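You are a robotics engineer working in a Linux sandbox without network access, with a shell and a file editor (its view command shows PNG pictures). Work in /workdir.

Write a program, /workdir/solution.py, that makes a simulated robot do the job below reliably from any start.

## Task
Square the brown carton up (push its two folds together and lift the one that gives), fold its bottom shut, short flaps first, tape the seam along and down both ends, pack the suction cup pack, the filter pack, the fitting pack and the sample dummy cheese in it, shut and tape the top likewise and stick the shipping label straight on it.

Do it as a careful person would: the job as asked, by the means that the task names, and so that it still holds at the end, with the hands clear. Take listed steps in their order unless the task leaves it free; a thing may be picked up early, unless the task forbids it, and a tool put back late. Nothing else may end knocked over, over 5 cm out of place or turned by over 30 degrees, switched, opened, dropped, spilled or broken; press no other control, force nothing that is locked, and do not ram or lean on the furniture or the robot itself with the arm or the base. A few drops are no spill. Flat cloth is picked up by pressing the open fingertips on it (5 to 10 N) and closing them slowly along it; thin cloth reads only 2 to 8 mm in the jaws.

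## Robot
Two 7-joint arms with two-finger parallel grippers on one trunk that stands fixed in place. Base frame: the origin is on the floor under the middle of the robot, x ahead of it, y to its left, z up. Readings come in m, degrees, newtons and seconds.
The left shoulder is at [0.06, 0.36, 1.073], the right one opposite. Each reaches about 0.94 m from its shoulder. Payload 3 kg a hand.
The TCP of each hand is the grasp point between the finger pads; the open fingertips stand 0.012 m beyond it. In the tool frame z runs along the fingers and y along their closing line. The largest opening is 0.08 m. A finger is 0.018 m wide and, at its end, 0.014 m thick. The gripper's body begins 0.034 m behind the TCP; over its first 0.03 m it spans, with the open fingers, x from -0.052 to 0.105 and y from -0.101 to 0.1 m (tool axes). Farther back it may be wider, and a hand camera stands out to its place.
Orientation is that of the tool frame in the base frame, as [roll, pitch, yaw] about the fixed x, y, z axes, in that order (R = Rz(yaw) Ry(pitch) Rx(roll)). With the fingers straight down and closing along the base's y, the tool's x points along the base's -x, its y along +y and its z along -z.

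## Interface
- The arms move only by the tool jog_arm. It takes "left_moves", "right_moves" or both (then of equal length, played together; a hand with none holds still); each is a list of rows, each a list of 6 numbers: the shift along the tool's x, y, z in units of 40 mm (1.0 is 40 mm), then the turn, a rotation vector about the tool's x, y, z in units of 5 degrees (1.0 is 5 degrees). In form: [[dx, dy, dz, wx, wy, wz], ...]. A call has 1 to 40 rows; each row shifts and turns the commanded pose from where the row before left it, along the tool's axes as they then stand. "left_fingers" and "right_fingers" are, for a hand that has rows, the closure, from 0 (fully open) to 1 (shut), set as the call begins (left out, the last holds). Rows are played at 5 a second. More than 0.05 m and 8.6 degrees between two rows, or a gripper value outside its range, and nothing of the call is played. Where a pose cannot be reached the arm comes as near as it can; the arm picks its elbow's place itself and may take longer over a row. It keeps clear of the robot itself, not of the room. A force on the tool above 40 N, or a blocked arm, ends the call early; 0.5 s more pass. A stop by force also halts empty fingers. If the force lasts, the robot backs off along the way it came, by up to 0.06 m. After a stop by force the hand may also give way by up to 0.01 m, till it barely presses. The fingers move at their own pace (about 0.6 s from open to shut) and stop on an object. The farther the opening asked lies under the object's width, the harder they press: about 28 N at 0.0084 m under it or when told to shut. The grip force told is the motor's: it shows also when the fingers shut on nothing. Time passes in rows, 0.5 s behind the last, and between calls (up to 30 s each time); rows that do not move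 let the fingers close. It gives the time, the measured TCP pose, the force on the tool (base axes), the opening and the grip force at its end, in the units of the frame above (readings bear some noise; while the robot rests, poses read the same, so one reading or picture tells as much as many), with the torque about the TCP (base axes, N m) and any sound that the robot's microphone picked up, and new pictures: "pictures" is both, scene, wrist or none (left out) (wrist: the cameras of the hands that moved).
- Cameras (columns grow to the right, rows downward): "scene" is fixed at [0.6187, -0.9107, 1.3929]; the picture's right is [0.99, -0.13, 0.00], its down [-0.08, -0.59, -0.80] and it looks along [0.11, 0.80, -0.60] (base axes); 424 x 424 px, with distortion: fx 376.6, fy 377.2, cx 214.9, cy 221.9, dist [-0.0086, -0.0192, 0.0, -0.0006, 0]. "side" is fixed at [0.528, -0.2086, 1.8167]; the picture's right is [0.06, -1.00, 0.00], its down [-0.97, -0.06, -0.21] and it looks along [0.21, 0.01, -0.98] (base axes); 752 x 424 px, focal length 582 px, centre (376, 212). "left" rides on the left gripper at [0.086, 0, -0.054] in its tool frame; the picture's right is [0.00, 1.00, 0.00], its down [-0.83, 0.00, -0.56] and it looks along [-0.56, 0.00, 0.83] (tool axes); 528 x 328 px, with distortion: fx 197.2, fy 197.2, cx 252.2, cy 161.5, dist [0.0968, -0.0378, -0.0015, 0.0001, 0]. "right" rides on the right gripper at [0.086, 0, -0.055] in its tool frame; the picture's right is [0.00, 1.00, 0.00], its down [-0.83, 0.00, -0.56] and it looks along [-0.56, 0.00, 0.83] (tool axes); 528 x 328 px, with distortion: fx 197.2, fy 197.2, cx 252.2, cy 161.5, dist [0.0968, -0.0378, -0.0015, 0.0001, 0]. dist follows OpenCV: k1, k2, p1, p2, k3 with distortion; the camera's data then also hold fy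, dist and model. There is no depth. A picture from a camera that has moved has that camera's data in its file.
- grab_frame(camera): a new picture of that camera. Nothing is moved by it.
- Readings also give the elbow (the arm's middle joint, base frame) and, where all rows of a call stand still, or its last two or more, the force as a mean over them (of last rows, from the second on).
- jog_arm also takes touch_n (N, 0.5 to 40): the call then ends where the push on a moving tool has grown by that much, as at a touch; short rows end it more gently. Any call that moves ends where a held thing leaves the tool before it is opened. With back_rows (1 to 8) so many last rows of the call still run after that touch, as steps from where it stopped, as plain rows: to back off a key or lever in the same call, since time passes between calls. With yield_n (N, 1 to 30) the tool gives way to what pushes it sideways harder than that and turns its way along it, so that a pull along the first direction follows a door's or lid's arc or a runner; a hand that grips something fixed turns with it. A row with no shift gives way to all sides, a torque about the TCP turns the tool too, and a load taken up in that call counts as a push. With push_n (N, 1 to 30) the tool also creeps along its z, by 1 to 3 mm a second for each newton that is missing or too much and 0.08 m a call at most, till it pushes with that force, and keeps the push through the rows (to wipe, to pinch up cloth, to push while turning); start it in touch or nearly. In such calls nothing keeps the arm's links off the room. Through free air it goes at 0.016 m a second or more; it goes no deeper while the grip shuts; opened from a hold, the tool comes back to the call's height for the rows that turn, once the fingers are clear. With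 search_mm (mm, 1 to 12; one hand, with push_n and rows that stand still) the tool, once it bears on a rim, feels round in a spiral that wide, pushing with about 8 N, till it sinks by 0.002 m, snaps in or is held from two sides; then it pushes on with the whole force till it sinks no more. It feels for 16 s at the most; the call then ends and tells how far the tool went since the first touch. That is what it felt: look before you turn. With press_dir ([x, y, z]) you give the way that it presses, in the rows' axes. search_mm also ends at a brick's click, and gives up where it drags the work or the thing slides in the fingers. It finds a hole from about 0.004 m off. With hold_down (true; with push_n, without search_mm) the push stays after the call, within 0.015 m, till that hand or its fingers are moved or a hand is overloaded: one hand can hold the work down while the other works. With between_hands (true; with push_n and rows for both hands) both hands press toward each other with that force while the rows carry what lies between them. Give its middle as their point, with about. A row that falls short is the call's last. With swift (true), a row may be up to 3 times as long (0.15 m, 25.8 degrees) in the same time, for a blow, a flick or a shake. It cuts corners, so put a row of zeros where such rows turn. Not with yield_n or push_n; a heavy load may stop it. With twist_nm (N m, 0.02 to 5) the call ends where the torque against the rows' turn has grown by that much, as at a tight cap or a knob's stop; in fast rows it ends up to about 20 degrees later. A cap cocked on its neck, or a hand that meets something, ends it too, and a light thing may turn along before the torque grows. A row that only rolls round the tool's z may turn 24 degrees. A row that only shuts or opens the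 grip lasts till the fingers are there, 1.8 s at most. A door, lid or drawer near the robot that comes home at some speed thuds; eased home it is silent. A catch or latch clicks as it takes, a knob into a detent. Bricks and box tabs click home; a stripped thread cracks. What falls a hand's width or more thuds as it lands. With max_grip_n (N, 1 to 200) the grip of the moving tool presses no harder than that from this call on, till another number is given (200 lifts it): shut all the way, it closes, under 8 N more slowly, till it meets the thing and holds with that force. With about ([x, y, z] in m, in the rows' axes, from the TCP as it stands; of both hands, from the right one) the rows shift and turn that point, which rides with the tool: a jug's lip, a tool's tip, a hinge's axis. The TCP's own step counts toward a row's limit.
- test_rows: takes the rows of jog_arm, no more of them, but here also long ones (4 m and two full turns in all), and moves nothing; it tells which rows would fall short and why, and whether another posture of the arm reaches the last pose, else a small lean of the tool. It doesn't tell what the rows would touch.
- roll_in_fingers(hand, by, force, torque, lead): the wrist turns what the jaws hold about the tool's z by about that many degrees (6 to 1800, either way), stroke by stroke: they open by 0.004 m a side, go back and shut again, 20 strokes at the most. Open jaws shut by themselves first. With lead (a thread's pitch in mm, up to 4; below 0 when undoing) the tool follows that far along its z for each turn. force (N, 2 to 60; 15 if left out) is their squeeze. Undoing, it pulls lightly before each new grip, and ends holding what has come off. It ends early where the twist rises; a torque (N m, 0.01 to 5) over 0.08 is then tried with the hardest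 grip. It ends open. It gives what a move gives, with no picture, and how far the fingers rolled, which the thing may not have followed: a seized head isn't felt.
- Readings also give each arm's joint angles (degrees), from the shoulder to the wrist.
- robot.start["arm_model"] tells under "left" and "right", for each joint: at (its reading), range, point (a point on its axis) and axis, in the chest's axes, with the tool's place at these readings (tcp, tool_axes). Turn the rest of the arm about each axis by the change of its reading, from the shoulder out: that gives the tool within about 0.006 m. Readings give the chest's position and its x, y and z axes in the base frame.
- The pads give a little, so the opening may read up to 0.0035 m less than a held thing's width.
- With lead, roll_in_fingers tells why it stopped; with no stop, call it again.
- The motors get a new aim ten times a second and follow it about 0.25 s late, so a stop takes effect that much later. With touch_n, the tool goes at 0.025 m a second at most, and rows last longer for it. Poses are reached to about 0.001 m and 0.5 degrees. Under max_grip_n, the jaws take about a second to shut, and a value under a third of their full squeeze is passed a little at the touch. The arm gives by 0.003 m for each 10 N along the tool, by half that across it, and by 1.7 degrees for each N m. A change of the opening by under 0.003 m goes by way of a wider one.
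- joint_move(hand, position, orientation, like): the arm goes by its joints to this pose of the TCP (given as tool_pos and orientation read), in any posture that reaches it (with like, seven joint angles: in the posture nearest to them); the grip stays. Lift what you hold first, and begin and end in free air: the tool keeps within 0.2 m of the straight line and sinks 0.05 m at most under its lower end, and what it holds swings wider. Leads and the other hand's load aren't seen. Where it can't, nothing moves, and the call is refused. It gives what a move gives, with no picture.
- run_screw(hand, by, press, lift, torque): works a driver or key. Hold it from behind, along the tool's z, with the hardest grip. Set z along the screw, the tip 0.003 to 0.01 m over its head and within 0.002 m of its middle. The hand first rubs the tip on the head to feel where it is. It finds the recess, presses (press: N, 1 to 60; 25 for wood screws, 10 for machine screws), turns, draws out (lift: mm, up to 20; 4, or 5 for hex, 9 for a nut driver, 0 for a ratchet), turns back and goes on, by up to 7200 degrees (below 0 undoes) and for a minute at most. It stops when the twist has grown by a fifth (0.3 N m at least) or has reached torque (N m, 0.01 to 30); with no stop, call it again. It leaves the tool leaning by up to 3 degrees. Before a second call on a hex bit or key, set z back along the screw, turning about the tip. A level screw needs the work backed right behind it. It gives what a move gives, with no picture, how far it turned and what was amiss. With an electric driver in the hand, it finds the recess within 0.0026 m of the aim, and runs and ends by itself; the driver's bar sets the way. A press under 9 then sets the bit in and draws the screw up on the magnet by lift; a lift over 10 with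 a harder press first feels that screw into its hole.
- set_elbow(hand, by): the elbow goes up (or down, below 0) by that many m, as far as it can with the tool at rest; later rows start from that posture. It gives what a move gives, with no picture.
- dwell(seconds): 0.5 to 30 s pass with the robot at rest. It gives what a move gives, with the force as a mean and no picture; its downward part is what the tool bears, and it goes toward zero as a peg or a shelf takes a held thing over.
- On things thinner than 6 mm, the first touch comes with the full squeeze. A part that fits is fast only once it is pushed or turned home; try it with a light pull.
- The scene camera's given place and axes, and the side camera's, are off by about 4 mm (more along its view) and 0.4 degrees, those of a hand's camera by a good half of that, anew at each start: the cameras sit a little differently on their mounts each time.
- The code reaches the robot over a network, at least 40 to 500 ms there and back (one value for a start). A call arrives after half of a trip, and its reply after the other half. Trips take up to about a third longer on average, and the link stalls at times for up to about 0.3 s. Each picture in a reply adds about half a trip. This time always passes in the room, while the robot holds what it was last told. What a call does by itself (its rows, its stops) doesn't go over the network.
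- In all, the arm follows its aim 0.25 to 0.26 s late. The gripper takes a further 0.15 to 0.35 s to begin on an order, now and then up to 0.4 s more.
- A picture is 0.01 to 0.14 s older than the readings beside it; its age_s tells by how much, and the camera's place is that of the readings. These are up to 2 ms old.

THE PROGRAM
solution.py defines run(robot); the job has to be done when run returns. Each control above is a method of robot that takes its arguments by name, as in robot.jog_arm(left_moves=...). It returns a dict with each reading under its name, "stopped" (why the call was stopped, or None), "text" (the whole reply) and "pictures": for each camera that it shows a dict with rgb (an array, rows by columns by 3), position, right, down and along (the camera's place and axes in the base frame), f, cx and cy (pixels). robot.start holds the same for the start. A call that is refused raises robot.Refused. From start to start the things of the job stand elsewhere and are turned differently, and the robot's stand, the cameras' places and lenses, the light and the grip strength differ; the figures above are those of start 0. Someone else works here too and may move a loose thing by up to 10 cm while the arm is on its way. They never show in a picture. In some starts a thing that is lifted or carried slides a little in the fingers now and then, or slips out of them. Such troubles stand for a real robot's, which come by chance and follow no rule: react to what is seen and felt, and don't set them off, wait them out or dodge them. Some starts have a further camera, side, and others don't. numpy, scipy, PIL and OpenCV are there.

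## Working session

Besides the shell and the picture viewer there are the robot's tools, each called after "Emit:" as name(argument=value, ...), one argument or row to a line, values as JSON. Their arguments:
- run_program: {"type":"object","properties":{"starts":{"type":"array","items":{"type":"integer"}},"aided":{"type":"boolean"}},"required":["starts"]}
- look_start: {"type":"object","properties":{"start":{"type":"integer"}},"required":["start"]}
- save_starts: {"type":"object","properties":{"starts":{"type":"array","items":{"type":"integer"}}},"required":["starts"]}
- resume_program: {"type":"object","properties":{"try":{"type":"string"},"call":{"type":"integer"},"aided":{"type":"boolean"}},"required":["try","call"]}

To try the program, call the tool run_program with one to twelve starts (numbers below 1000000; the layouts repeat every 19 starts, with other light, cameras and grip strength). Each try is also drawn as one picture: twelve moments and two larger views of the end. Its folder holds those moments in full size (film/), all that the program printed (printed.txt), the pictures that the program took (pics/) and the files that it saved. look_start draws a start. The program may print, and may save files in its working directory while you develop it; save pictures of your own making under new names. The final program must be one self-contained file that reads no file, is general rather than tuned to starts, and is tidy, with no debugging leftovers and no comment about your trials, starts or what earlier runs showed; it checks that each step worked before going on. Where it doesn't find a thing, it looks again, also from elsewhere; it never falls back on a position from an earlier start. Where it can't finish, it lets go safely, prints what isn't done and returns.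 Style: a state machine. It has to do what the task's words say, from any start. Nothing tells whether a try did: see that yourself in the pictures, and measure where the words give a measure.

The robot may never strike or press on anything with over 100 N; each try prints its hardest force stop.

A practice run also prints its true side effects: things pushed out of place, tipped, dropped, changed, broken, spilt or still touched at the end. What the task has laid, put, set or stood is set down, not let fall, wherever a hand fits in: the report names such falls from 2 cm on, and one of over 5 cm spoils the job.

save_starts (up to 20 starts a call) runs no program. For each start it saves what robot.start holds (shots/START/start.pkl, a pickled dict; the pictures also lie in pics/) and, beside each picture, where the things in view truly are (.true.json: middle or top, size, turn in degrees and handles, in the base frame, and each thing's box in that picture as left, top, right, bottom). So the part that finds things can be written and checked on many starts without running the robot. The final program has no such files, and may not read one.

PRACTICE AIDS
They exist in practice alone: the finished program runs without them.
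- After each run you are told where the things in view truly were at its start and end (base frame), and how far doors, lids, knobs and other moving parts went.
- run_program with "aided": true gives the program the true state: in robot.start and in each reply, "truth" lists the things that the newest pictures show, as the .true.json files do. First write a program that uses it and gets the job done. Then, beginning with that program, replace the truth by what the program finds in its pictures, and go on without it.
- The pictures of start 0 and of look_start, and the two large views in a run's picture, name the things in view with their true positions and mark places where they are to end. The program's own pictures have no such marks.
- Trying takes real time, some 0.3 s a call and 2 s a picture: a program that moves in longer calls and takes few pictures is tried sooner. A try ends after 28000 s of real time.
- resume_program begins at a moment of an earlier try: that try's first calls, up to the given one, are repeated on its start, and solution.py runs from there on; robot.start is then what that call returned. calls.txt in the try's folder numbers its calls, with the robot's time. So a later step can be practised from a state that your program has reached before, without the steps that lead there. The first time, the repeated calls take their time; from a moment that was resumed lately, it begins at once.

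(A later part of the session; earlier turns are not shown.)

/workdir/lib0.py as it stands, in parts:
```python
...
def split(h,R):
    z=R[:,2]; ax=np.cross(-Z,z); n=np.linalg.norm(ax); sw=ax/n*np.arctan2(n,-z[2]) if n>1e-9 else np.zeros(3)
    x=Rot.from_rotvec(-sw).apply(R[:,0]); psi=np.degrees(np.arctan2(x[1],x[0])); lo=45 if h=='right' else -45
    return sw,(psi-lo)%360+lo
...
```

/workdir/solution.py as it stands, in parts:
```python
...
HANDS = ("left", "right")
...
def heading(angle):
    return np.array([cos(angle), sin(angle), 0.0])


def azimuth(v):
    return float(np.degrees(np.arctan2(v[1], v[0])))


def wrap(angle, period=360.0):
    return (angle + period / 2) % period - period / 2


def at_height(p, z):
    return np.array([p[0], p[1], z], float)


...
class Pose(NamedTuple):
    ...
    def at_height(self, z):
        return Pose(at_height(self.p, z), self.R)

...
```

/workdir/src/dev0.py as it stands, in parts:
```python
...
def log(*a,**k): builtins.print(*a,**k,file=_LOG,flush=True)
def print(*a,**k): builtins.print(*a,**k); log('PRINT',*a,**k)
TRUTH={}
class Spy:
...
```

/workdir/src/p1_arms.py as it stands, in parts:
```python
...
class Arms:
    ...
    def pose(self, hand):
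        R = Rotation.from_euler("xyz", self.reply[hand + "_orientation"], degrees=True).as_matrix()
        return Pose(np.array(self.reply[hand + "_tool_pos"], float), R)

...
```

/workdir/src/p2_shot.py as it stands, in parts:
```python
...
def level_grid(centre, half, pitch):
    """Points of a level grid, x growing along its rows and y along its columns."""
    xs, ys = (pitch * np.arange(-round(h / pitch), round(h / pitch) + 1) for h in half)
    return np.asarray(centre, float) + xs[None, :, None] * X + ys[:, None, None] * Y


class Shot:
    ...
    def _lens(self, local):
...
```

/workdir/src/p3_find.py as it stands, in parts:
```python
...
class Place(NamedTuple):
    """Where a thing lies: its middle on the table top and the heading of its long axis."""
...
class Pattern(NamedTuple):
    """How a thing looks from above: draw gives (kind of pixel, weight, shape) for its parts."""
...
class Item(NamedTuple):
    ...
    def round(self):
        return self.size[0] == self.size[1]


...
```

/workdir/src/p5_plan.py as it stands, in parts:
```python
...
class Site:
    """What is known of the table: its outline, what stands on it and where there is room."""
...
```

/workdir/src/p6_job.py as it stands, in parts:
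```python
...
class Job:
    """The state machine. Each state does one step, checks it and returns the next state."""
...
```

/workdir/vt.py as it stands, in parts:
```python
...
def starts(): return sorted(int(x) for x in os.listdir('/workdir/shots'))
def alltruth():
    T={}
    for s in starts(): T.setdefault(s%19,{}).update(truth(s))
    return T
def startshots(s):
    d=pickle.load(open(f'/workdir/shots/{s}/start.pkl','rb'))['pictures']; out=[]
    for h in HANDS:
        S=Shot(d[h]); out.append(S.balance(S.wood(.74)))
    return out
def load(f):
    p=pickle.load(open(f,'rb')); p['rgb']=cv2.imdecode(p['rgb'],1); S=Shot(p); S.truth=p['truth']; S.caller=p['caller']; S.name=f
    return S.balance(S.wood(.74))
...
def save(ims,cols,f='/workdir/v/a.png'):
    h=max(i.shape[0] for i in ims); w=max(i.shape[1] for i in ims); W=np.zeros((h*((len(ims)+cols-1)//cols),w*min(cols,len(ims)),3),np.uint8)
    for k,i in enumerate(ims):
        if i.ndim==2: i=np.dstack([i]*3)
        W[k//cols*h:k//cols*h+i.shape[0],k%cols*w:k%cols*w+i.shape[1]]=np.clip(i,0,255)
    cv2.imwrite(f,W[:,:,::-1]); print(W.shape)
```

```bash
cd /workdir; cat > src/dev1.py <<'E'

# ======== dev harness
import zlib
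_orig_find=Pattern.find
def _logged_find(self,shots,centre,half,yaws=None):
    r=_orig_find(self,shots,centre,half,yaws)
    name={id(i.pattern):i.name for i in ITEMS}.get(id(self)) or {id(FLAT_CARTON):'brown carton',id(LABEL):'shipping label'}.get(id(self))
    if name:
        t=TRUTH.get(name)
        if r is None: log('    find',name,'NONE')
        elif t:
            c=np.array(t['centre'])+(.075*heading(t['yaw']) if name=='brown carton' else 0)
            log('    find %s at %.3f %.3f yaw %.0f score %.2f err %.1f %.1f mm %.1f deg'%(name,*r.p[:2],r.yaw,r.score,*(1e3*(r.p-c)[:2]),wrap(r.yaw-t['yaw'],90)))
        else: log('    find %s at %.3f %.3f yaw %.0f score %.2f'%(name,*r.p[:2],r.yaw,r.score))
    return r
Pattern.find=_logged_find
_orig_gun=find_gun
def find_gun(shots,centre,half):
    r=_orig_gun(shots,centre,half); t=TRUTH.get('blue tape gun')
    log('    find gun',r and (r.p,round(r.yaw,1),round(r.score,2)),t and (t.get('handles'),t['yaw'])); return r
def true_box(T,rim):
    f,b=T['brown carton'],T['brown carton back wall']; F,B=np.array(f['centre']),np.array(b['centre'])
    yaw=wrap(f['yaw'],180); d=(B-F)*np.sign(B[1]-F[1]); c=(F+B)/2
    if 'brown carton left wall' in T: skew=(T['brown carton left wall']['now']-90)*(1 if rim>.88 else -1)
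    else: skew=azimuth(d)-90-yaw
    return Place(at_height(c,rim),float(yaw+0)),float(skew)
def flapstr(new):
    c=new.get('brown carton',{})
    return ' '.join([str(c.get('centre')),'yaw',str(c.get('yaw')),'tilt',str(c.get('tilt'))]+sorted(''.join(w[0] for w in k.split()[2:4])+'='+str(round(v['now'])) for k,v in new.items() if 'now' in v))
_real_box=globals().get('find_box')
SPY=[None]
def find_box(shot,box,*a,**k):
    spy=SPY[0]; T=dict(spy.fresh)
    if AIDED_BOX and not('brown carton' in T and 'brown carton back wall' in T):
        spy.grab_frame(camera='scene'); T.update(spy.fresh)
    ok='brown carton' in T and 'brown carton back wall' in T
    t=true_box(T,box.p[2]) if ok else None
    if ok: log('    truebox %s yaw %.1f skew %.1f |'%(t[0].p,t[0].yaw,t[1]),flapstr(T))
    if AIDED_BOX: return t
    r=_real_box(shot,box,*a,**k); log('    box',r); return r
def enc(x):
    if isinstance(x,Item): return ('#item',ITEMS.index(x))
    if isinstance(x,tuple) and hasattr(x,'_fields'): return ('#nt',type(x).__name__,[enc(v) for v in x])
    if isinstance(x,Site): return ('#site',{k:enc(v) for k,v in x.__dict__.items() if k not in('arms','grid')})
    if isinstance(x,Counter): return ('#cnt',dict(x))
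    if isinstance(x,dict): return ('#dict',[(enc(k),enc(v)) for k,v in x.items()])
    if isinstance(x,list): return [enc(v) for v in x]
    if isinstance(x,np.ndarray) and x.size>1000: return x.astype(np.float16)
    return x
def dec(x,job):
    if isinstance(x,tuple) and x and isinstance(x[0],str) and x[0].startswith('#'):
        if x[0]=='#item': return ITEMS[x[1]]
        if x[0]=='#nt': return globals()[x[1]](*[dec(v,job) for v in x[2]])
        if x[0]=='#cnt': return Counter(x[1])
        if x[0]=='#dict': return {dec(k,job):dec(v,job) for k,v in x[1]}
        s=Site.__new__(Site); s.__dict__={k:dec(v,job) for k,v in x[1].items()}; s.arms=job.arms; s.grid=level_grid((*s.MIDDLE,s.table),s.HALF,s.PITCH); return s
    if isinstance(x,list): return [dec(v,job) for v in x]
    if isinstance(x,np.ndarray) and x.dtype==np.float16: return x.astype(np.float32)
    return x
def run(robot):
    global BASE
    spy=SPY[0]=Spy(robot); names=[n for n in STATES]
    def wrapstate(n):
        f=getattr(Job,n)
        def g(self):
            call=spy.n+BASE
            key=n+('_top' if self.upright else '')
            log('STATE',key,'call',call,'t=%.0f'%self.arms.reply['time'])
            d={k:enc(v) for k,v in self.__dict__.items() if k not in('robot','arms')}
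            open('state_%03d_%s.pkl'%(call,key),'wb').write(zlib.compress(pickle.dumps((n,call,d,enc(self.arms.aim)))))
            if key in STOP: return None
            return f(self)
        g.__name__=n; setattr(Job,n,g)
    for n in names: wrapstate(n)
    if RESUME:
        n,BASE,d,aim=pickle.loads(zlib.decompress(base64.b64decode(RESUME)))
        job=Job.__new__(Job); job.robot=spy
        if 'chest position' not in spy.start: spy.start['chest position']=[0,0,1.073]
        fresh=Job(spy); job.__dict__.update(fresh.__dict__); job.__dict__.update({k:dec(v,job) for k,v in d.items()}); job.arms.aim=dec(aim,job)
        job.survey=getattr(job,FIRST or n)
    else: job=Job(spy)
    try: job.run()
    except Exception: log(traceback.format_exc()); raise
    log('END t=%.0f calls %d'%(job.arms.reply['time'],spy.n+BASE))
E
cat > build.py <<'E'
import sys,re,base64,glob,argparse
ap=argparse.ArgumentParser(); ap.add_argument('--stop',default=''); ap.add_argument('--resume'); ap.add_argument('--first',default=''); ap.add_argument('--truthbox',action='store_true'); ap.add_argument('--final',action='store_true'); ap.add_argument('--extra')
a=ap.parse_args()
s=''.join(open(f).read() for f in sorted(glob.glob('/workdir/src/p[0-9]_*.py')))
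if not a.final:
    job=open('/workdir/src/p6_job.py').read()
    states=sorted(set(re.findall(r'(?:return|else|=) self\.(\w+)(?= if|\n)',job))&set(re.findall(r'def (\w+)\(self\):',job))|{'survey'})
    res=base64.b64encode(open(glob.glob(a.resume)[0],'rb').read()).decode() if a.resume else None
    s+=open('/workdir/src/dev0.py').read()+f"STATES={states!r}\nSTOP={a.stop.split(',')!r}\nFIRST={a.first!r}\nAIDED_BOX={a.truthbox}\nRESUME={res!r}\n"+open('/workdir/src/dev1.py').read()
    if a.extra: s+=open(a.extra).read()
    if a.resume: print('resume',glob.glob(a.resume)[0])
open('/workdir/solution.py','w').write(s); compile(s,'solution.py','exec'); print(len(s.splitlines()),'lines')
E
python3 - <<'E'
exec(open('/workdir/vt.py').read())
T=alltruth()
for l in range(19):
    t=T[l].get('leaflet')
    if t:
        p=Place(np.array(t['centre']),t['yaw']); a,b=p.at(-.21,-.0965),p.at(.21,-.0965); print(l,a[:2],b[:2],end=' | ')
E
python3 build.py --truthbox --stop take_gun; grep -n "^STATES" solution.py
```

```text
1624 lines
1536:STATES=['check_tape', 'clear_room', 'fold_long_flaps', 'fold_short_flaps', 'lay_straight', 'pack', 'return_gun', 'spread_flaps', 'square_up', 'stand_up', 'stick_label', 'survey', 'take_gun', 'take_label', 'tape_seam', 'true_up', 'turn_over']
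```

Emit:
run_program(
  starts=[2],
  aided=true,
)

```text
start 2: the program ran to its end; ended at 53 s after 21 calls; force stops 0; side effects: none; picture: runs/036_start2/film.png
truly, at the start (base frame, m): brown carton middle [0.665, -0.135, 0.742], turned -91.0 degrees; suction cup pack middle [0.629, 0.198, 0.758], turned 148.0 degrees; brown carton inside top [0.623, -0.134, 0.818], turned -91.0 degrees; filter pack middle [0.646, 0.057, 0.76], turned 95.0 degrees; fitting pack middle [0.74, 0.186, 0.754], turned 160.0 degrees; sample dummy cheese middle [0.776, 0.021, 0.758], turned -95.0 degrees; shipping label middle [0.87, 0.115, 0.815], turned -90.0 degrees; brown carton back bottom flap middle [0.576, -0.283, 0.751], turned to 0.0 degrees (shut 90.0, open 0.0); brown carton right bottom flap middle [0.579, -0.313, 0.744], turned to -0.0 degrees (shut 90.0, open 0.0); brown carton front bottom flap middle [0.579, -0.133, 0.742], turned to 0.0 degrees (shut 90.0, open 0.0); brown carton left bottom flap middle [0.584, -0.103, 0.748], turned to 0.0 degrees (shut 90.0, open 0.0); brown carton back wall middle [0.662, -0.285, 0.751], turned to 178.0 degrees (shut 90.0, open 0.0); brown carton right wall middle [0.662, -0.315, 0.744], turned to 2.0 degrees (shut 90.0, open 0.0); brown carton left wall middle [0.666, -0.105, 0.748], turned to 2.0 degrees (shut 90.0, open 0.0); brown carton back top flap middle [0.749, -0.287, 0.751], turned to 0.0 degrees (shut 90.0, open 0.0); brown carton right top flap middle [0.744, -0.317, 0.744], turned to -0.0 degrees (shut 90.0, open 0.0)
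truly, at the end (base frame, m): brown carton middle [0.647, -0.159, 0.742], turned -90.0 degrees; suction cup pack middle [0.629, 0.198, 0.758], turned 148.0 degrees; brown carton inside top [0.605, -0.16, 0.818], turned -90.0 degrees; filter pack middle [0.646, 0.057, 0.76], turned 95.0 degrees; fitting pack middle [0.74, 0.186, 0.754], turned 160.0 degrees; sample dummy cheese middle [0.776, 0.021, 0.758], turned -95.0 degrees; shipping label middle [0.87, 0.115, 0.815], turned -90.0 degrees; brown carton left wall middle [0.646, -0.129, 0.748], turned to 2.0 degrees (shut 90.0, open 0.0); brown carton back wall middle [0.648, -0.309, 0.751], turned to 178.0 degrees (shut 90.0, open 0.0); brown carton left top flap middle [0.729, -0.129, 0.748], turned to 0.0 degrees (shut 90.0, open 0.0); brown carton left bottom flap middle [0.564, -0.13, 0.748], turned to 0.0 degrees (shut 90.0, open 0.0); brown carton back bottom flap middle [0.561, -0.31, 0.751], turned to 0.0 degrees (shut 90.0, open 0.0); brown carton back top flap middle [0.734, -0.309, 0.751], turned to 0.0 degrees (shut 90.0, open 0.0); brown carton front top flap middle [0.733, -0.159, 0.742], turned to 0.1 degrees (shut 90.0, open 0.0); brown carton front bottom flap middle [0.56, -0.16, 0.742], turned to 0.0 degrees (shut 90.0, open 0.0); blue tape gun middle [0.744, -0.586, 0.769], turned 10.0 degrees
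truly, parts that move: brown carton back bottom flap turns from 90 (shut) to 0 (open) degrees: 0 at the start, 0 to 0 on the way, 0 at the end; brown carton right bottom flap turns from 90 (shut) to 0 (open) degrees: -0 at the start, -0 to -0 on the way, -0 at the end; brown carton front bottom flap turns from 90 (shut) to 0 (open) degrees: 0 at the start, 0 to 0 on the way, 0 at the end; brown carton left bottom flap turns from 90 (shut) to 0 (open) degrees: 0 at the start, 0 to 0 on the way, 0 at the end; brown carton back wall turns from 90 (shut) to 0 (open) degrees: 178 at the start, 178 to 178 on the way, 178 at the end; brown carton right wall turns from 90 (shut) to 0 (open) degrees: 2 at the start, 2 to 2 on the way, 2 at the end; brown carton left wall turns from 90 (shut) to 0 (open) degrees: 2 at the start, 2 to 2 on the way, 2 at the end; brown carton back top flap turns from 90 (shut) to 0 (open) degrees: 0 at the start, 0 to 0 on the way, 0 at the end
square_up: a hand met something on its way in
Not done: square the carton up; shut and tape its bottom; pack the suction cup pack; pack the filter pack; pack the fitting pack; pack the sample dummy cheese; shut and tape its top; stick the label on; put the tape gun back
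```

```bash
cd /workdir; cut -c1-200 runs/036_start2/log.txt; cat /tmp/a.out; wc -l src/*; head -c 600 solution.py; grep -c "^class Job" solution.py
```

```text
STATE survey call 0 t=0
# 1 survey:956 t=1 L[0.515 0.243 1.080] F[0 0 0] w0.0799 q[8 -14 6 132 2 61 13] R[0.488 -0.243 1.080] F[-0 0 -1] w0.0801 q[7 -18 8 137 3 61 13]
# 2 survey:958 t=4 R[0.663 -0.600 1.081] F[0 -0 0] w0.0801 q[-13 28 -10 76 -1 91 -22]
# 3 survey:958 t=6 L[0.664 0.160 1.081] F[0 -0 -0] w0.0799 q[11 26 8 80 2 89 18]
# 4 look left ['g', 'survey']
# 5 look right ['g', 'survey']
# 6 travel:893 t=10 R[0.663 -0.249 1.081] F[-0 -0 1] w0.0801 q[8 21 2 87 2 87 10]
# 7 look right ['survey', 'look_from']
    find brown carton at 0.663 -0.202 yaw -91 score 1.29 err -0.7 8.0 mm -0.3 deg
# 8 travel:893 t=15 R[0.662 -0.201 0.794] F[-0 1 0] w0.0801 q[13 37 2 110 -3 34 18]
# 9 feel_table:974 t=18 R[0.664 -0.203 0.765] F[1 1 1] w0.0801 q[13 41 2 108 -3 31 18] STOP touch
# 10 feel_table:977 t=19 R[0.662 -0.205 0.865] F[-1 0 0] w0.0801 q[12 28 2 112 -2 40 17]
    find suction cup pack at 0.627 0.194 yaw 147 score 0.78 err -2.0 -4.0 mm -1.3 deg
    find filter pack at 0.645 0.066 yaw 93 score 0.77 err -1.0 9.0 mm -1.7 deg
    find fitting pack at 0.736 0.182 yaw 160 score 0.72 err -4.0 -4.0 mm 0.0 deg
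    find sample dummy cheese at 0.777 0.030 yaw 0 score 0.81 err 1.0 9.0 mm 5.0 deg
    find gun (array([ 0.6546, -0.6137,  0.7399]), np.float64(10.0), 0.78) ([[0.655, -0.62, 0.769]], 10.0)
    find shipping label at 0.867 0.111 yaw 0 score 0.64 err -3.0 -4.0 mm 0.0 deg
STATE clear_room call 10 t=19
STATE lay_straight call 10 t=19
# 11 travel:893 t=26 R[0.654 -0.202 1.082] F[-1 0 0] w0.0801 q[11 21 4 86 2 87 14]
# 12 look right ['lay_straight', 'look_from']
    find brown carton at 0.664 -0.203 yaw -91 score 1.28 err -0.7 7.0 mm -0.3 deg
# 13 travel:893 t=31 R[0.665 -0.202 0.775] F[-0 0 1] w0.0801 q[12 39 2 109 -2 32 17]
# 14 lay_straight:1065 t=33 R[0.665 -0.203 0.765] F[-1 -0 -0] w0.0801 q[12 41 2 109 -2 30 17] STOP touch
# 15 lay_straight:1067 t=35 R[0.665 -0.203 0.765] F[-1 -2 10] w0.0801 q[13 41 2 108 -3 30 18]
# 16 lay_straight:1071 t=40 R[0.647 -0.228 0.765] F[1 4 11] w0.0795 q[10 38 2 114 -3 28 14]
# 17 lay_straight:1072 t=41 R[0.645 -0.230 0.809] F[-0 0 0] w0.0799 q[10 32 3 116 -2 32 14]
STATE lay_straight call 17 t=41
# 18 travel:893 t=44 R[0.638 -0.234 1.077] F[-0 -1 -0] w0.0799 q[8 17 4 93 2 85 12]
# 19 look right ['lay_straight', 'look_from']
    find brown carton at 0.647 -0.227 yaw -90 score 1.23 err 0.0 7.0 mm 0.0 deg
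STATE square_up call 19 t=44
# 20 travel:893 t=50 L[0.649 -0.030 0.779] F[-0 -0 -0] w0.0479 q[19 52 17 86 -20 44 -46] R[0.643 -0.430 0.776] F[-0 0 -1] w0.0480 q[-6 37 -5 112 37 41 51]
# 21 reach_in:907 t=53 L[0.648 -0.030 0.758] F[-0 1 0] w0.0479 q[20 54 17 85 -20 43 -45] R[0.642 -0.431 0.755] F[1 0 1] w0.0480 q[-6 40 -4 111 38 39 49] STOP touch
PRINT square_up: a hand met something on its way in
PRINT Not done: square the carton up; shut and tape its bottom; pack the suction cup pack; pack the filter pack; pack the fitting pack; pack the sample dummy cheese; shut and tape its top; stick the l
END t=53 calls 21
0 edge 0.520 W [ 0.695 -0.21 ] Sq [ 0.635 -0.2  ] min gap 0.022 fil:l0 fit:l12D fit:l12D fit:l12D fit:l12D fit:l12D fit:l12D fit:l12D | fit:l0D sam:l0 label left 0.00 t15
1 edge 0.505 W [ 0.695 -0.21 ] Sq [ 0.655 -0.28 ] min gap 0.095 suc:l0 sam:l0 | fil:l0 fit:l0 label left 0.00 t9
2 edge 0.510 W [ 0.695 -0.21 ] Sq [ 0.655 -0.23 ] min gap 0.098 | suc:l0 fit:l0 sam:l9 label left 0.00 t8
3 edge 0.520 W [ 0.695 -0.21 ] Sq [ 0.655 -0.28 ] min gap 0.013 fil:l0 fit:l0 sam:r10 | suc:l0 label left 0.00 t7
4 edge 0.570 W [ 0.695 -0.21 ] Sq [ 0.655 -0.28 ] min gap 0.062 suc:l12D | suc:l0 fit:l0 label left 0.00 t5
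5 edge 0.565 W [ 0.695 -0.215] Sq [ 0.655 -0.28 ] min gap 0.079 suc:l0 fil:r26 fit:l12D fit:l12D fit:l12D fit:l12D fit:l12D fit:l12D | fil:l0 fit:l0D fit:l0 label left 0.00 t10
6 edge 0.520 W [ 0.68 -0.25] Sq [ 0.645 -0.28 ] min gap 0.011 suc:l0 fit:l21D fit:l0D | fit:l0 sam:l0 label left 0.00 t9
7 edge 0.515 W [ 0.695 -0.21 ] Sq [ 0.635 -0.28 ] min gap 0.050 fil:l0 | sam:l0 label left 0.00 t7
8 edge 0.505 W [ 0.695 -0.21 ] Sq [ 0.655 -0.26 ] min gap 0.041 sam:l33 | fil:l0 fit:l0 label left 0.00 t6
9 edge 0.520 W [ 0.69 -0.19] Sq [ 0.635 -0.21 ] min gap 0.025 | fil:l0 fit:l0 label left 0.00 t4
10 edge 0.545 W [ 0.69 -0.22] Sq [ 0.655 -0.28 ] min gap 0.069 fil:l0 | suc:l17 fit:l0 sam:l0 label right 0.18 t7
11 edge 0.525 W [ 0.695 -0.21 ] Sq [ 0.655 -0.28 ] min gap 0.071 fil:l0 suc:l12D fit:r31D fit:l18 | suc:l0 label left 0.00 t11
12 edge 0.500 W [ 0.695 -0.225] Sq [ 0.655 -0.27 ] min gap 0.040 fil:l0 sam:l10 | suc:l0 label left 0.00 t7
13 edge 0.510 W [ 0.695 -0.21 ] Sq [ 0.655 -0.26 ] min gap 0.059 suc:l0 | fit:l0 sam:l9 label left 0.00 t9
14 edge 0.510 W [ 0.695 -0.21 ] Sq [ 0.655 -0.28 ] min gap 0.058 fil:l0 fit:l26 | label left 0.00 t5
15 edge 0.520 W [ 0.695 -0.21 ] Sq [ 0.655 -0.26 ] min gap 0.026 suc:l0 | sam:l0 label left 0.00 t9
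16 edge 0.510 W [ 0.695 -0.21 ] Sq [ 0.655 -0.28 ] min gap 0.098 fil:l17 fit:l0 | suc:l0 sam:l18 label left 0.00 t9
17 edge 0.510 W [ 0.695 -0.21 ] Sq [ 0.655 -0.26 ] min gap 0.016 | fit:l0 sam:l0 label left 0.00 t8
18 edge 0.518 W [ 0.695 -0.21 ] Sq [ 0.655 -0.27 ] min gap 0.090 fil:l0 sam:l10 | label left 0.00 t5
(800, 1360, 3)
   44 src/dev0.py
   84 src/dev1.py
  260 src/p1_arms.py
   89 src/p2_shot.py
  160 src/p3_find.py
  294 src/p5_plan.py
  688 src/p6_job.py
   23 src/t1.py
 1642 total
"""Squares up a flat carton, shuts and tapes its bottom, packs it, shuts and tapes its top and labels it.

The job is a state machine (class Job). Lengths are in metres, angles in degrees, forces in newtons,
and all places are in the base frame.
"""
from collections import Counter
from typing import NamedTuple

import cv2
import numpy as np
from scipy.optimize import least_squares
from scipy.spatial.transform import Rotation

X, Y, Z = np.eye(3)
HANDS = ("left", "right")
SIDE = {"left": 1, "right": -1}
OTHER = {"left": "right", "right": "left"}
OPENING = 0.08
TIP = 0.012


class Setback(Except1
```

```bash
cd /workdir; rm -f v/a.png; python3 - <<'E'
exec(open('vt.py').read())
ims=[]
for f in ['runs/036_start2/shot_007_right.pkl','runs/036_start2/shot_004_left.pkl',sorted(glob.glob('runs/034_start7/shot*right*'))[1],sorted(glob.glob('runs/034_start13/shot*right*'))[1]]:
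    S=load(f); im=S.rgb.copy()
    ax=np.array([[0,1,0],[-.8271,0,-.5621],[-.5621,0,.8271]])
    big=cv2.resize(im[190:328,110:400],None,fx=2.6,fy=2.6,interpolation=cv2.INTER_CUBIC)
    for s in (1,-1):
        for x in (-.009,.009):
            for y,z in ((.04,.012),(.054,.012),(.04,-.008)):
                u=S._lens((np.array([x,s*y,z])-[.086,0,-.0545])@ax.T); cv2.circle(big,tuple(int(v) for v in ((u-[110,190]+.5)*2.6)),2,(255,0,0),-1)
    ims.append(big); print(S.centre,S.focal)
save(ims,2)
E
cat runs/036_start2/pics/007_right.json 2>/dev/null | head -40; ls runs/036_start2/pics
```

```text
[252.2 161.5] [197.2 197.2]
[252.2 161.5] [197.2 197.2]
[252.2 161.5] [197.2 197.2]
[252.2 161.5] [197.2 197.2]
(718, 1508, 3)
000_left.json
000_left.png
000_right.json
000_right.png
000_scene.json
000_scene.png
000_side.json
000_side.png
005_left.json
005_left.png
006_right.json
006_right.png
008_right.json
008_right.png
015_right.json
015_right.png
024_right.json
024_right.png
```

View /workdir/v/a.png

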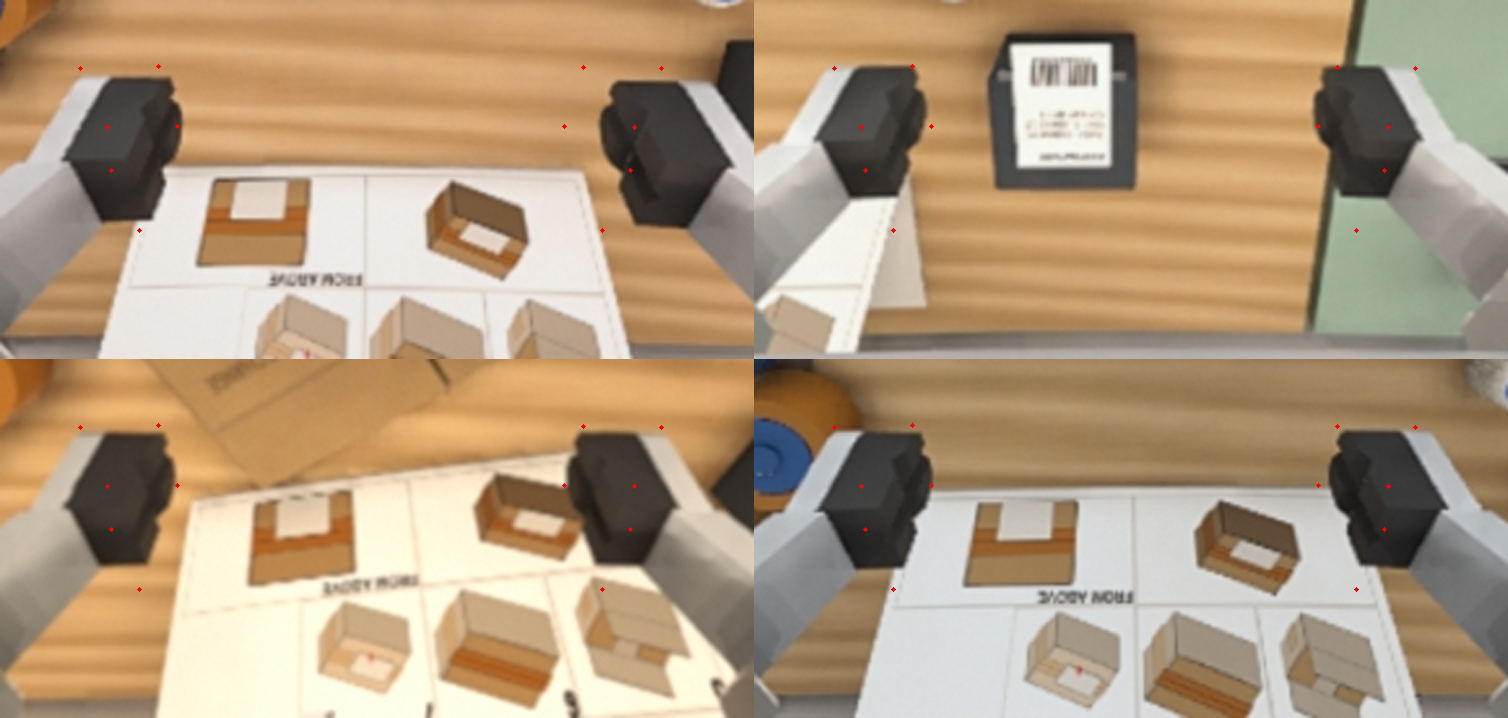

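```bash
cd /workdir; rm -f v/a.png; cat > /tmp/b.py <<'E'
exec(open('/workdir/vt.py').read())
rows=[]; crops=[]
for s in starts():
    d=pickle.load(open(f'/workdir/shots/{s}/start.pkl','rb'))
    for h in HANDS:
        p=d['pictures'][h]; R=Rotation.from_euler('xyz',d[h+'_orientation'],degrees=True).as_matrix()
        rows.append([*(R.T@(np.array(p['position'])-d[h+'_tool_pos'])*1e3),*(R.T@p['along']),*(R.T@p['right']),p['f'],p['cx'],p['cy'],p['dist'][0]])
        crops.append(np.log(np.asarray(p['rgb'],np.float32).mean(2)+4))
rows=np.array(rows); print(rows.mean(0),rows.std(0),sep='\n')
S=load('/workdir/runs/036_start2/shot_004_left.pkl'); ref=np.log(S.rgb.mean(2)+4)
boxes=[(210,272,130,184),(210,272,320,374)]
def edges(g): 
    g=cv2.GaussianBlur(g,(0,0),.8); return np.dstack([cv2.Sobel(g,cv2.CV_32F,1,0),cv2.Sobel(g,cv2.CV_32F,0,1)])
T=[edges(ref)[a:b,c:d] for a,b,c,d in boxes]
for it in range(2):
    sh=[]; acc=[[],[]]; accg=[[],[]]
    for g in crops:
        E=edges(g); r=[]
        for k,(a,b,c,d) in enumerate(boxes):
            m=cv2.matchTemplate(E[a-20:b+20,c-20:d+20],T[k],cv2.TM_CCORR_NORMED); _,v,_,(x,y)=cv2.minMaxLoc(m[1:-1,1:-1]); x+=1; y+=1
            dx=x-20+.5*(m[y,x-1]-m[y,x+1])/(m[y,x-1]-2*v+m[y,x+1]); dy=y-20+.5*(m[y-1,x]-m[y+1,x])/(m[y-1,x]-2*v+m[y+1,x]); r+=[dx,dy,v]
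            M=np.float32([[1,0,-dx],[0,1,-dy]]); acc[k].append(cv2.warpAffine(E,M,(528,328),flags=cv2.INTER_CUBIC)[a:b,c:d]); accg[k].append(cv2.warpAffine(g,M,(528,328),flags=cv2.INTER_CUBIC)[a:b,c:d])
        sh.append(r)
    T=[np.mean(x,0) for x in acc]
sh=np.array(sh); print(sh.mean(0),np.median(sh,0),sh.std(0),sh.min(0),sh.max(0),sep='\n')
print('mid',((sh[:,0]+sh[:,3])/2).std(),((sh[:,1]+sh[:,4])/2).std(),'span',(sh[:,3]-sh[:,0]).std(),'roll',(sh[:,4]-sh[:,1]).std())
ims=[cv2.resize(np.exp(np.mean(a,0))*1.3,None,fx=10,fy=10,interpolation=cv2.INTER_CUBIC) for a in accg]
for im in ims:
    im[5::100,::4]=255; im[::4,5::100]=255
save(ims,2)
E
python3 /tmp/b.py
```

```text
[ 85.665  -0.013 -54.628  -0.562  -0.      0.827  -0.      1.      0.    197.2   252.2   161.5     0.097]
[0.567 0.566 0.283 0.001 0.001 0.    0.001 0.    0.001 0.    0.    0.    0.   ]
[-1.76   5.053  0.829  4.26   4.89   0.809]
[-1.028  4.951  0.842  4.302  4.967  0.818]
[5.24  4.273 0.08  5.213 4.008 0.088]
[-17.429  -5.373   0.629 -12.204  -4.826   0.443]
[11.163 13.256  0.94  19.38  12.961  0.952]
mid 3.4374230041806255 4.129265437365033 span 7.874980467523654 roll 0.6659176302547616
(620, 1080, 3)
```

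View /workdir/v/a.png

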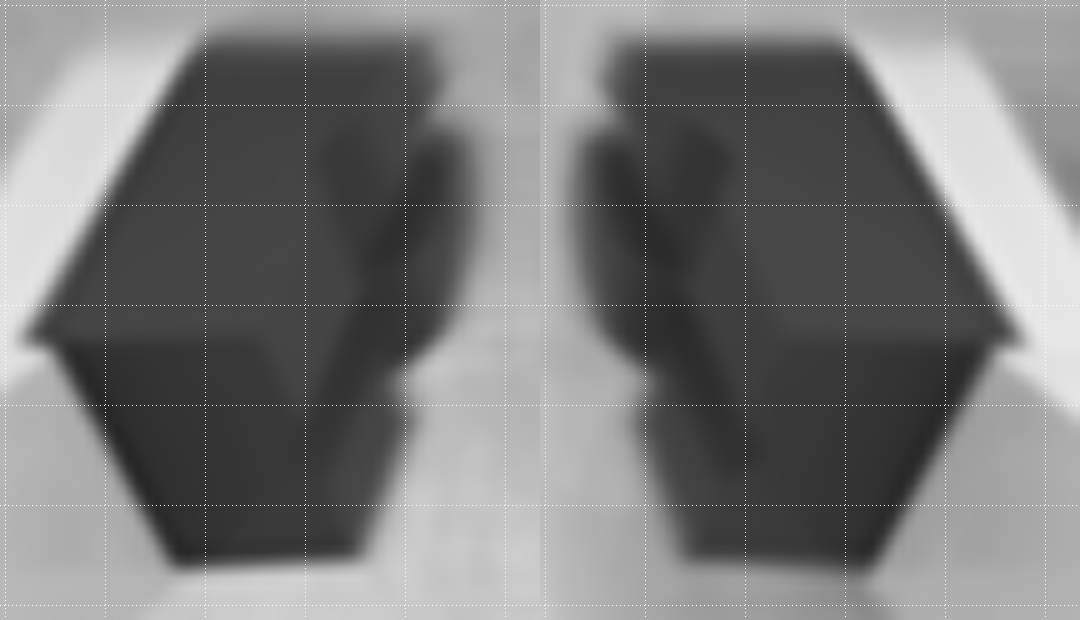

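```bash
cd /workdir; python3 - <<'E'
exec(open('vt.py').read())
S=load('runs/036_start2/shot_004_left.pkl')
L=np.array([(205,37),(430,37),(440,80),(428,120),(465,130),(474,200),(458,320),(395,375),(412,420),(362,562),(172,570),(50,345),(25,340)],float)
R=np.array([(845,38),(615,38),(605,80),(618,120),(582,135),(573,200),(590,320),(652,372),(636,420),(683,560),(875,573),(993,347),(1020,342)],float)
L=(L-5)/10+[130-1.76,210+5.05]; R=(R-[545,5])/10+[320+4.26,210+4.89]
K=np.array([[197.2,0,252.2-.5],[0,197.2,161.5-.5],[0,0,1]])
l,r=(cv2.undistortPoints(p[:,None],K,np.array(S.distortion))[:,0] for p in (L,R))
n=np.column_stack([(r[:,0]-l[:,0])/2,(r[:,1]+l[:,1])/2,np.ones(len(l))])*.095
ax=np.array([[0,1,0],[-.8271,0,-.5621],[-.5621,0,.8271]])
t=n@ax+[.08567,0,-.05463]; print(np.round(t*1e3,1).tolist()); print(((r[:,0]+l[:,0])/2).mean()*197)
# express on the plane: y and distance down
print(np.round(n[:,:2]*1e3,1).tolist())
E
```

```text
[[10.0, 48.3, 8.8], [9.9, 37.9, 8.7], [8.2, 37.4, 7.6], [6.7, 37.9, 6.6], [6.2, 36.3, 6.2], [3.6, 35.8, 4.5], [-1.0, 36.4, 1.4], [-2.9, 39.2, 0.0], [-4.7, 38.4, -1.2], [-9.9, 40.5, -4.7], [-10.1, 49.1, -4.9], [-1.6, 54.8, 0.9], [-1.4, 56.0, 1.1]]
-0.6102371426857802
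[[48.3, 26.9], [37.9, 27.1], [37.4, 29.0], [37.9, 30.9], [36.3, 31.5], [35.8, 34.6], [36.4, 40.2], [39.2, 42.6], [38.4, 44.7], [40.5, 51.0], [49.1, 51.3], [54.8, 40.9], [56.0, 40.7]]
```

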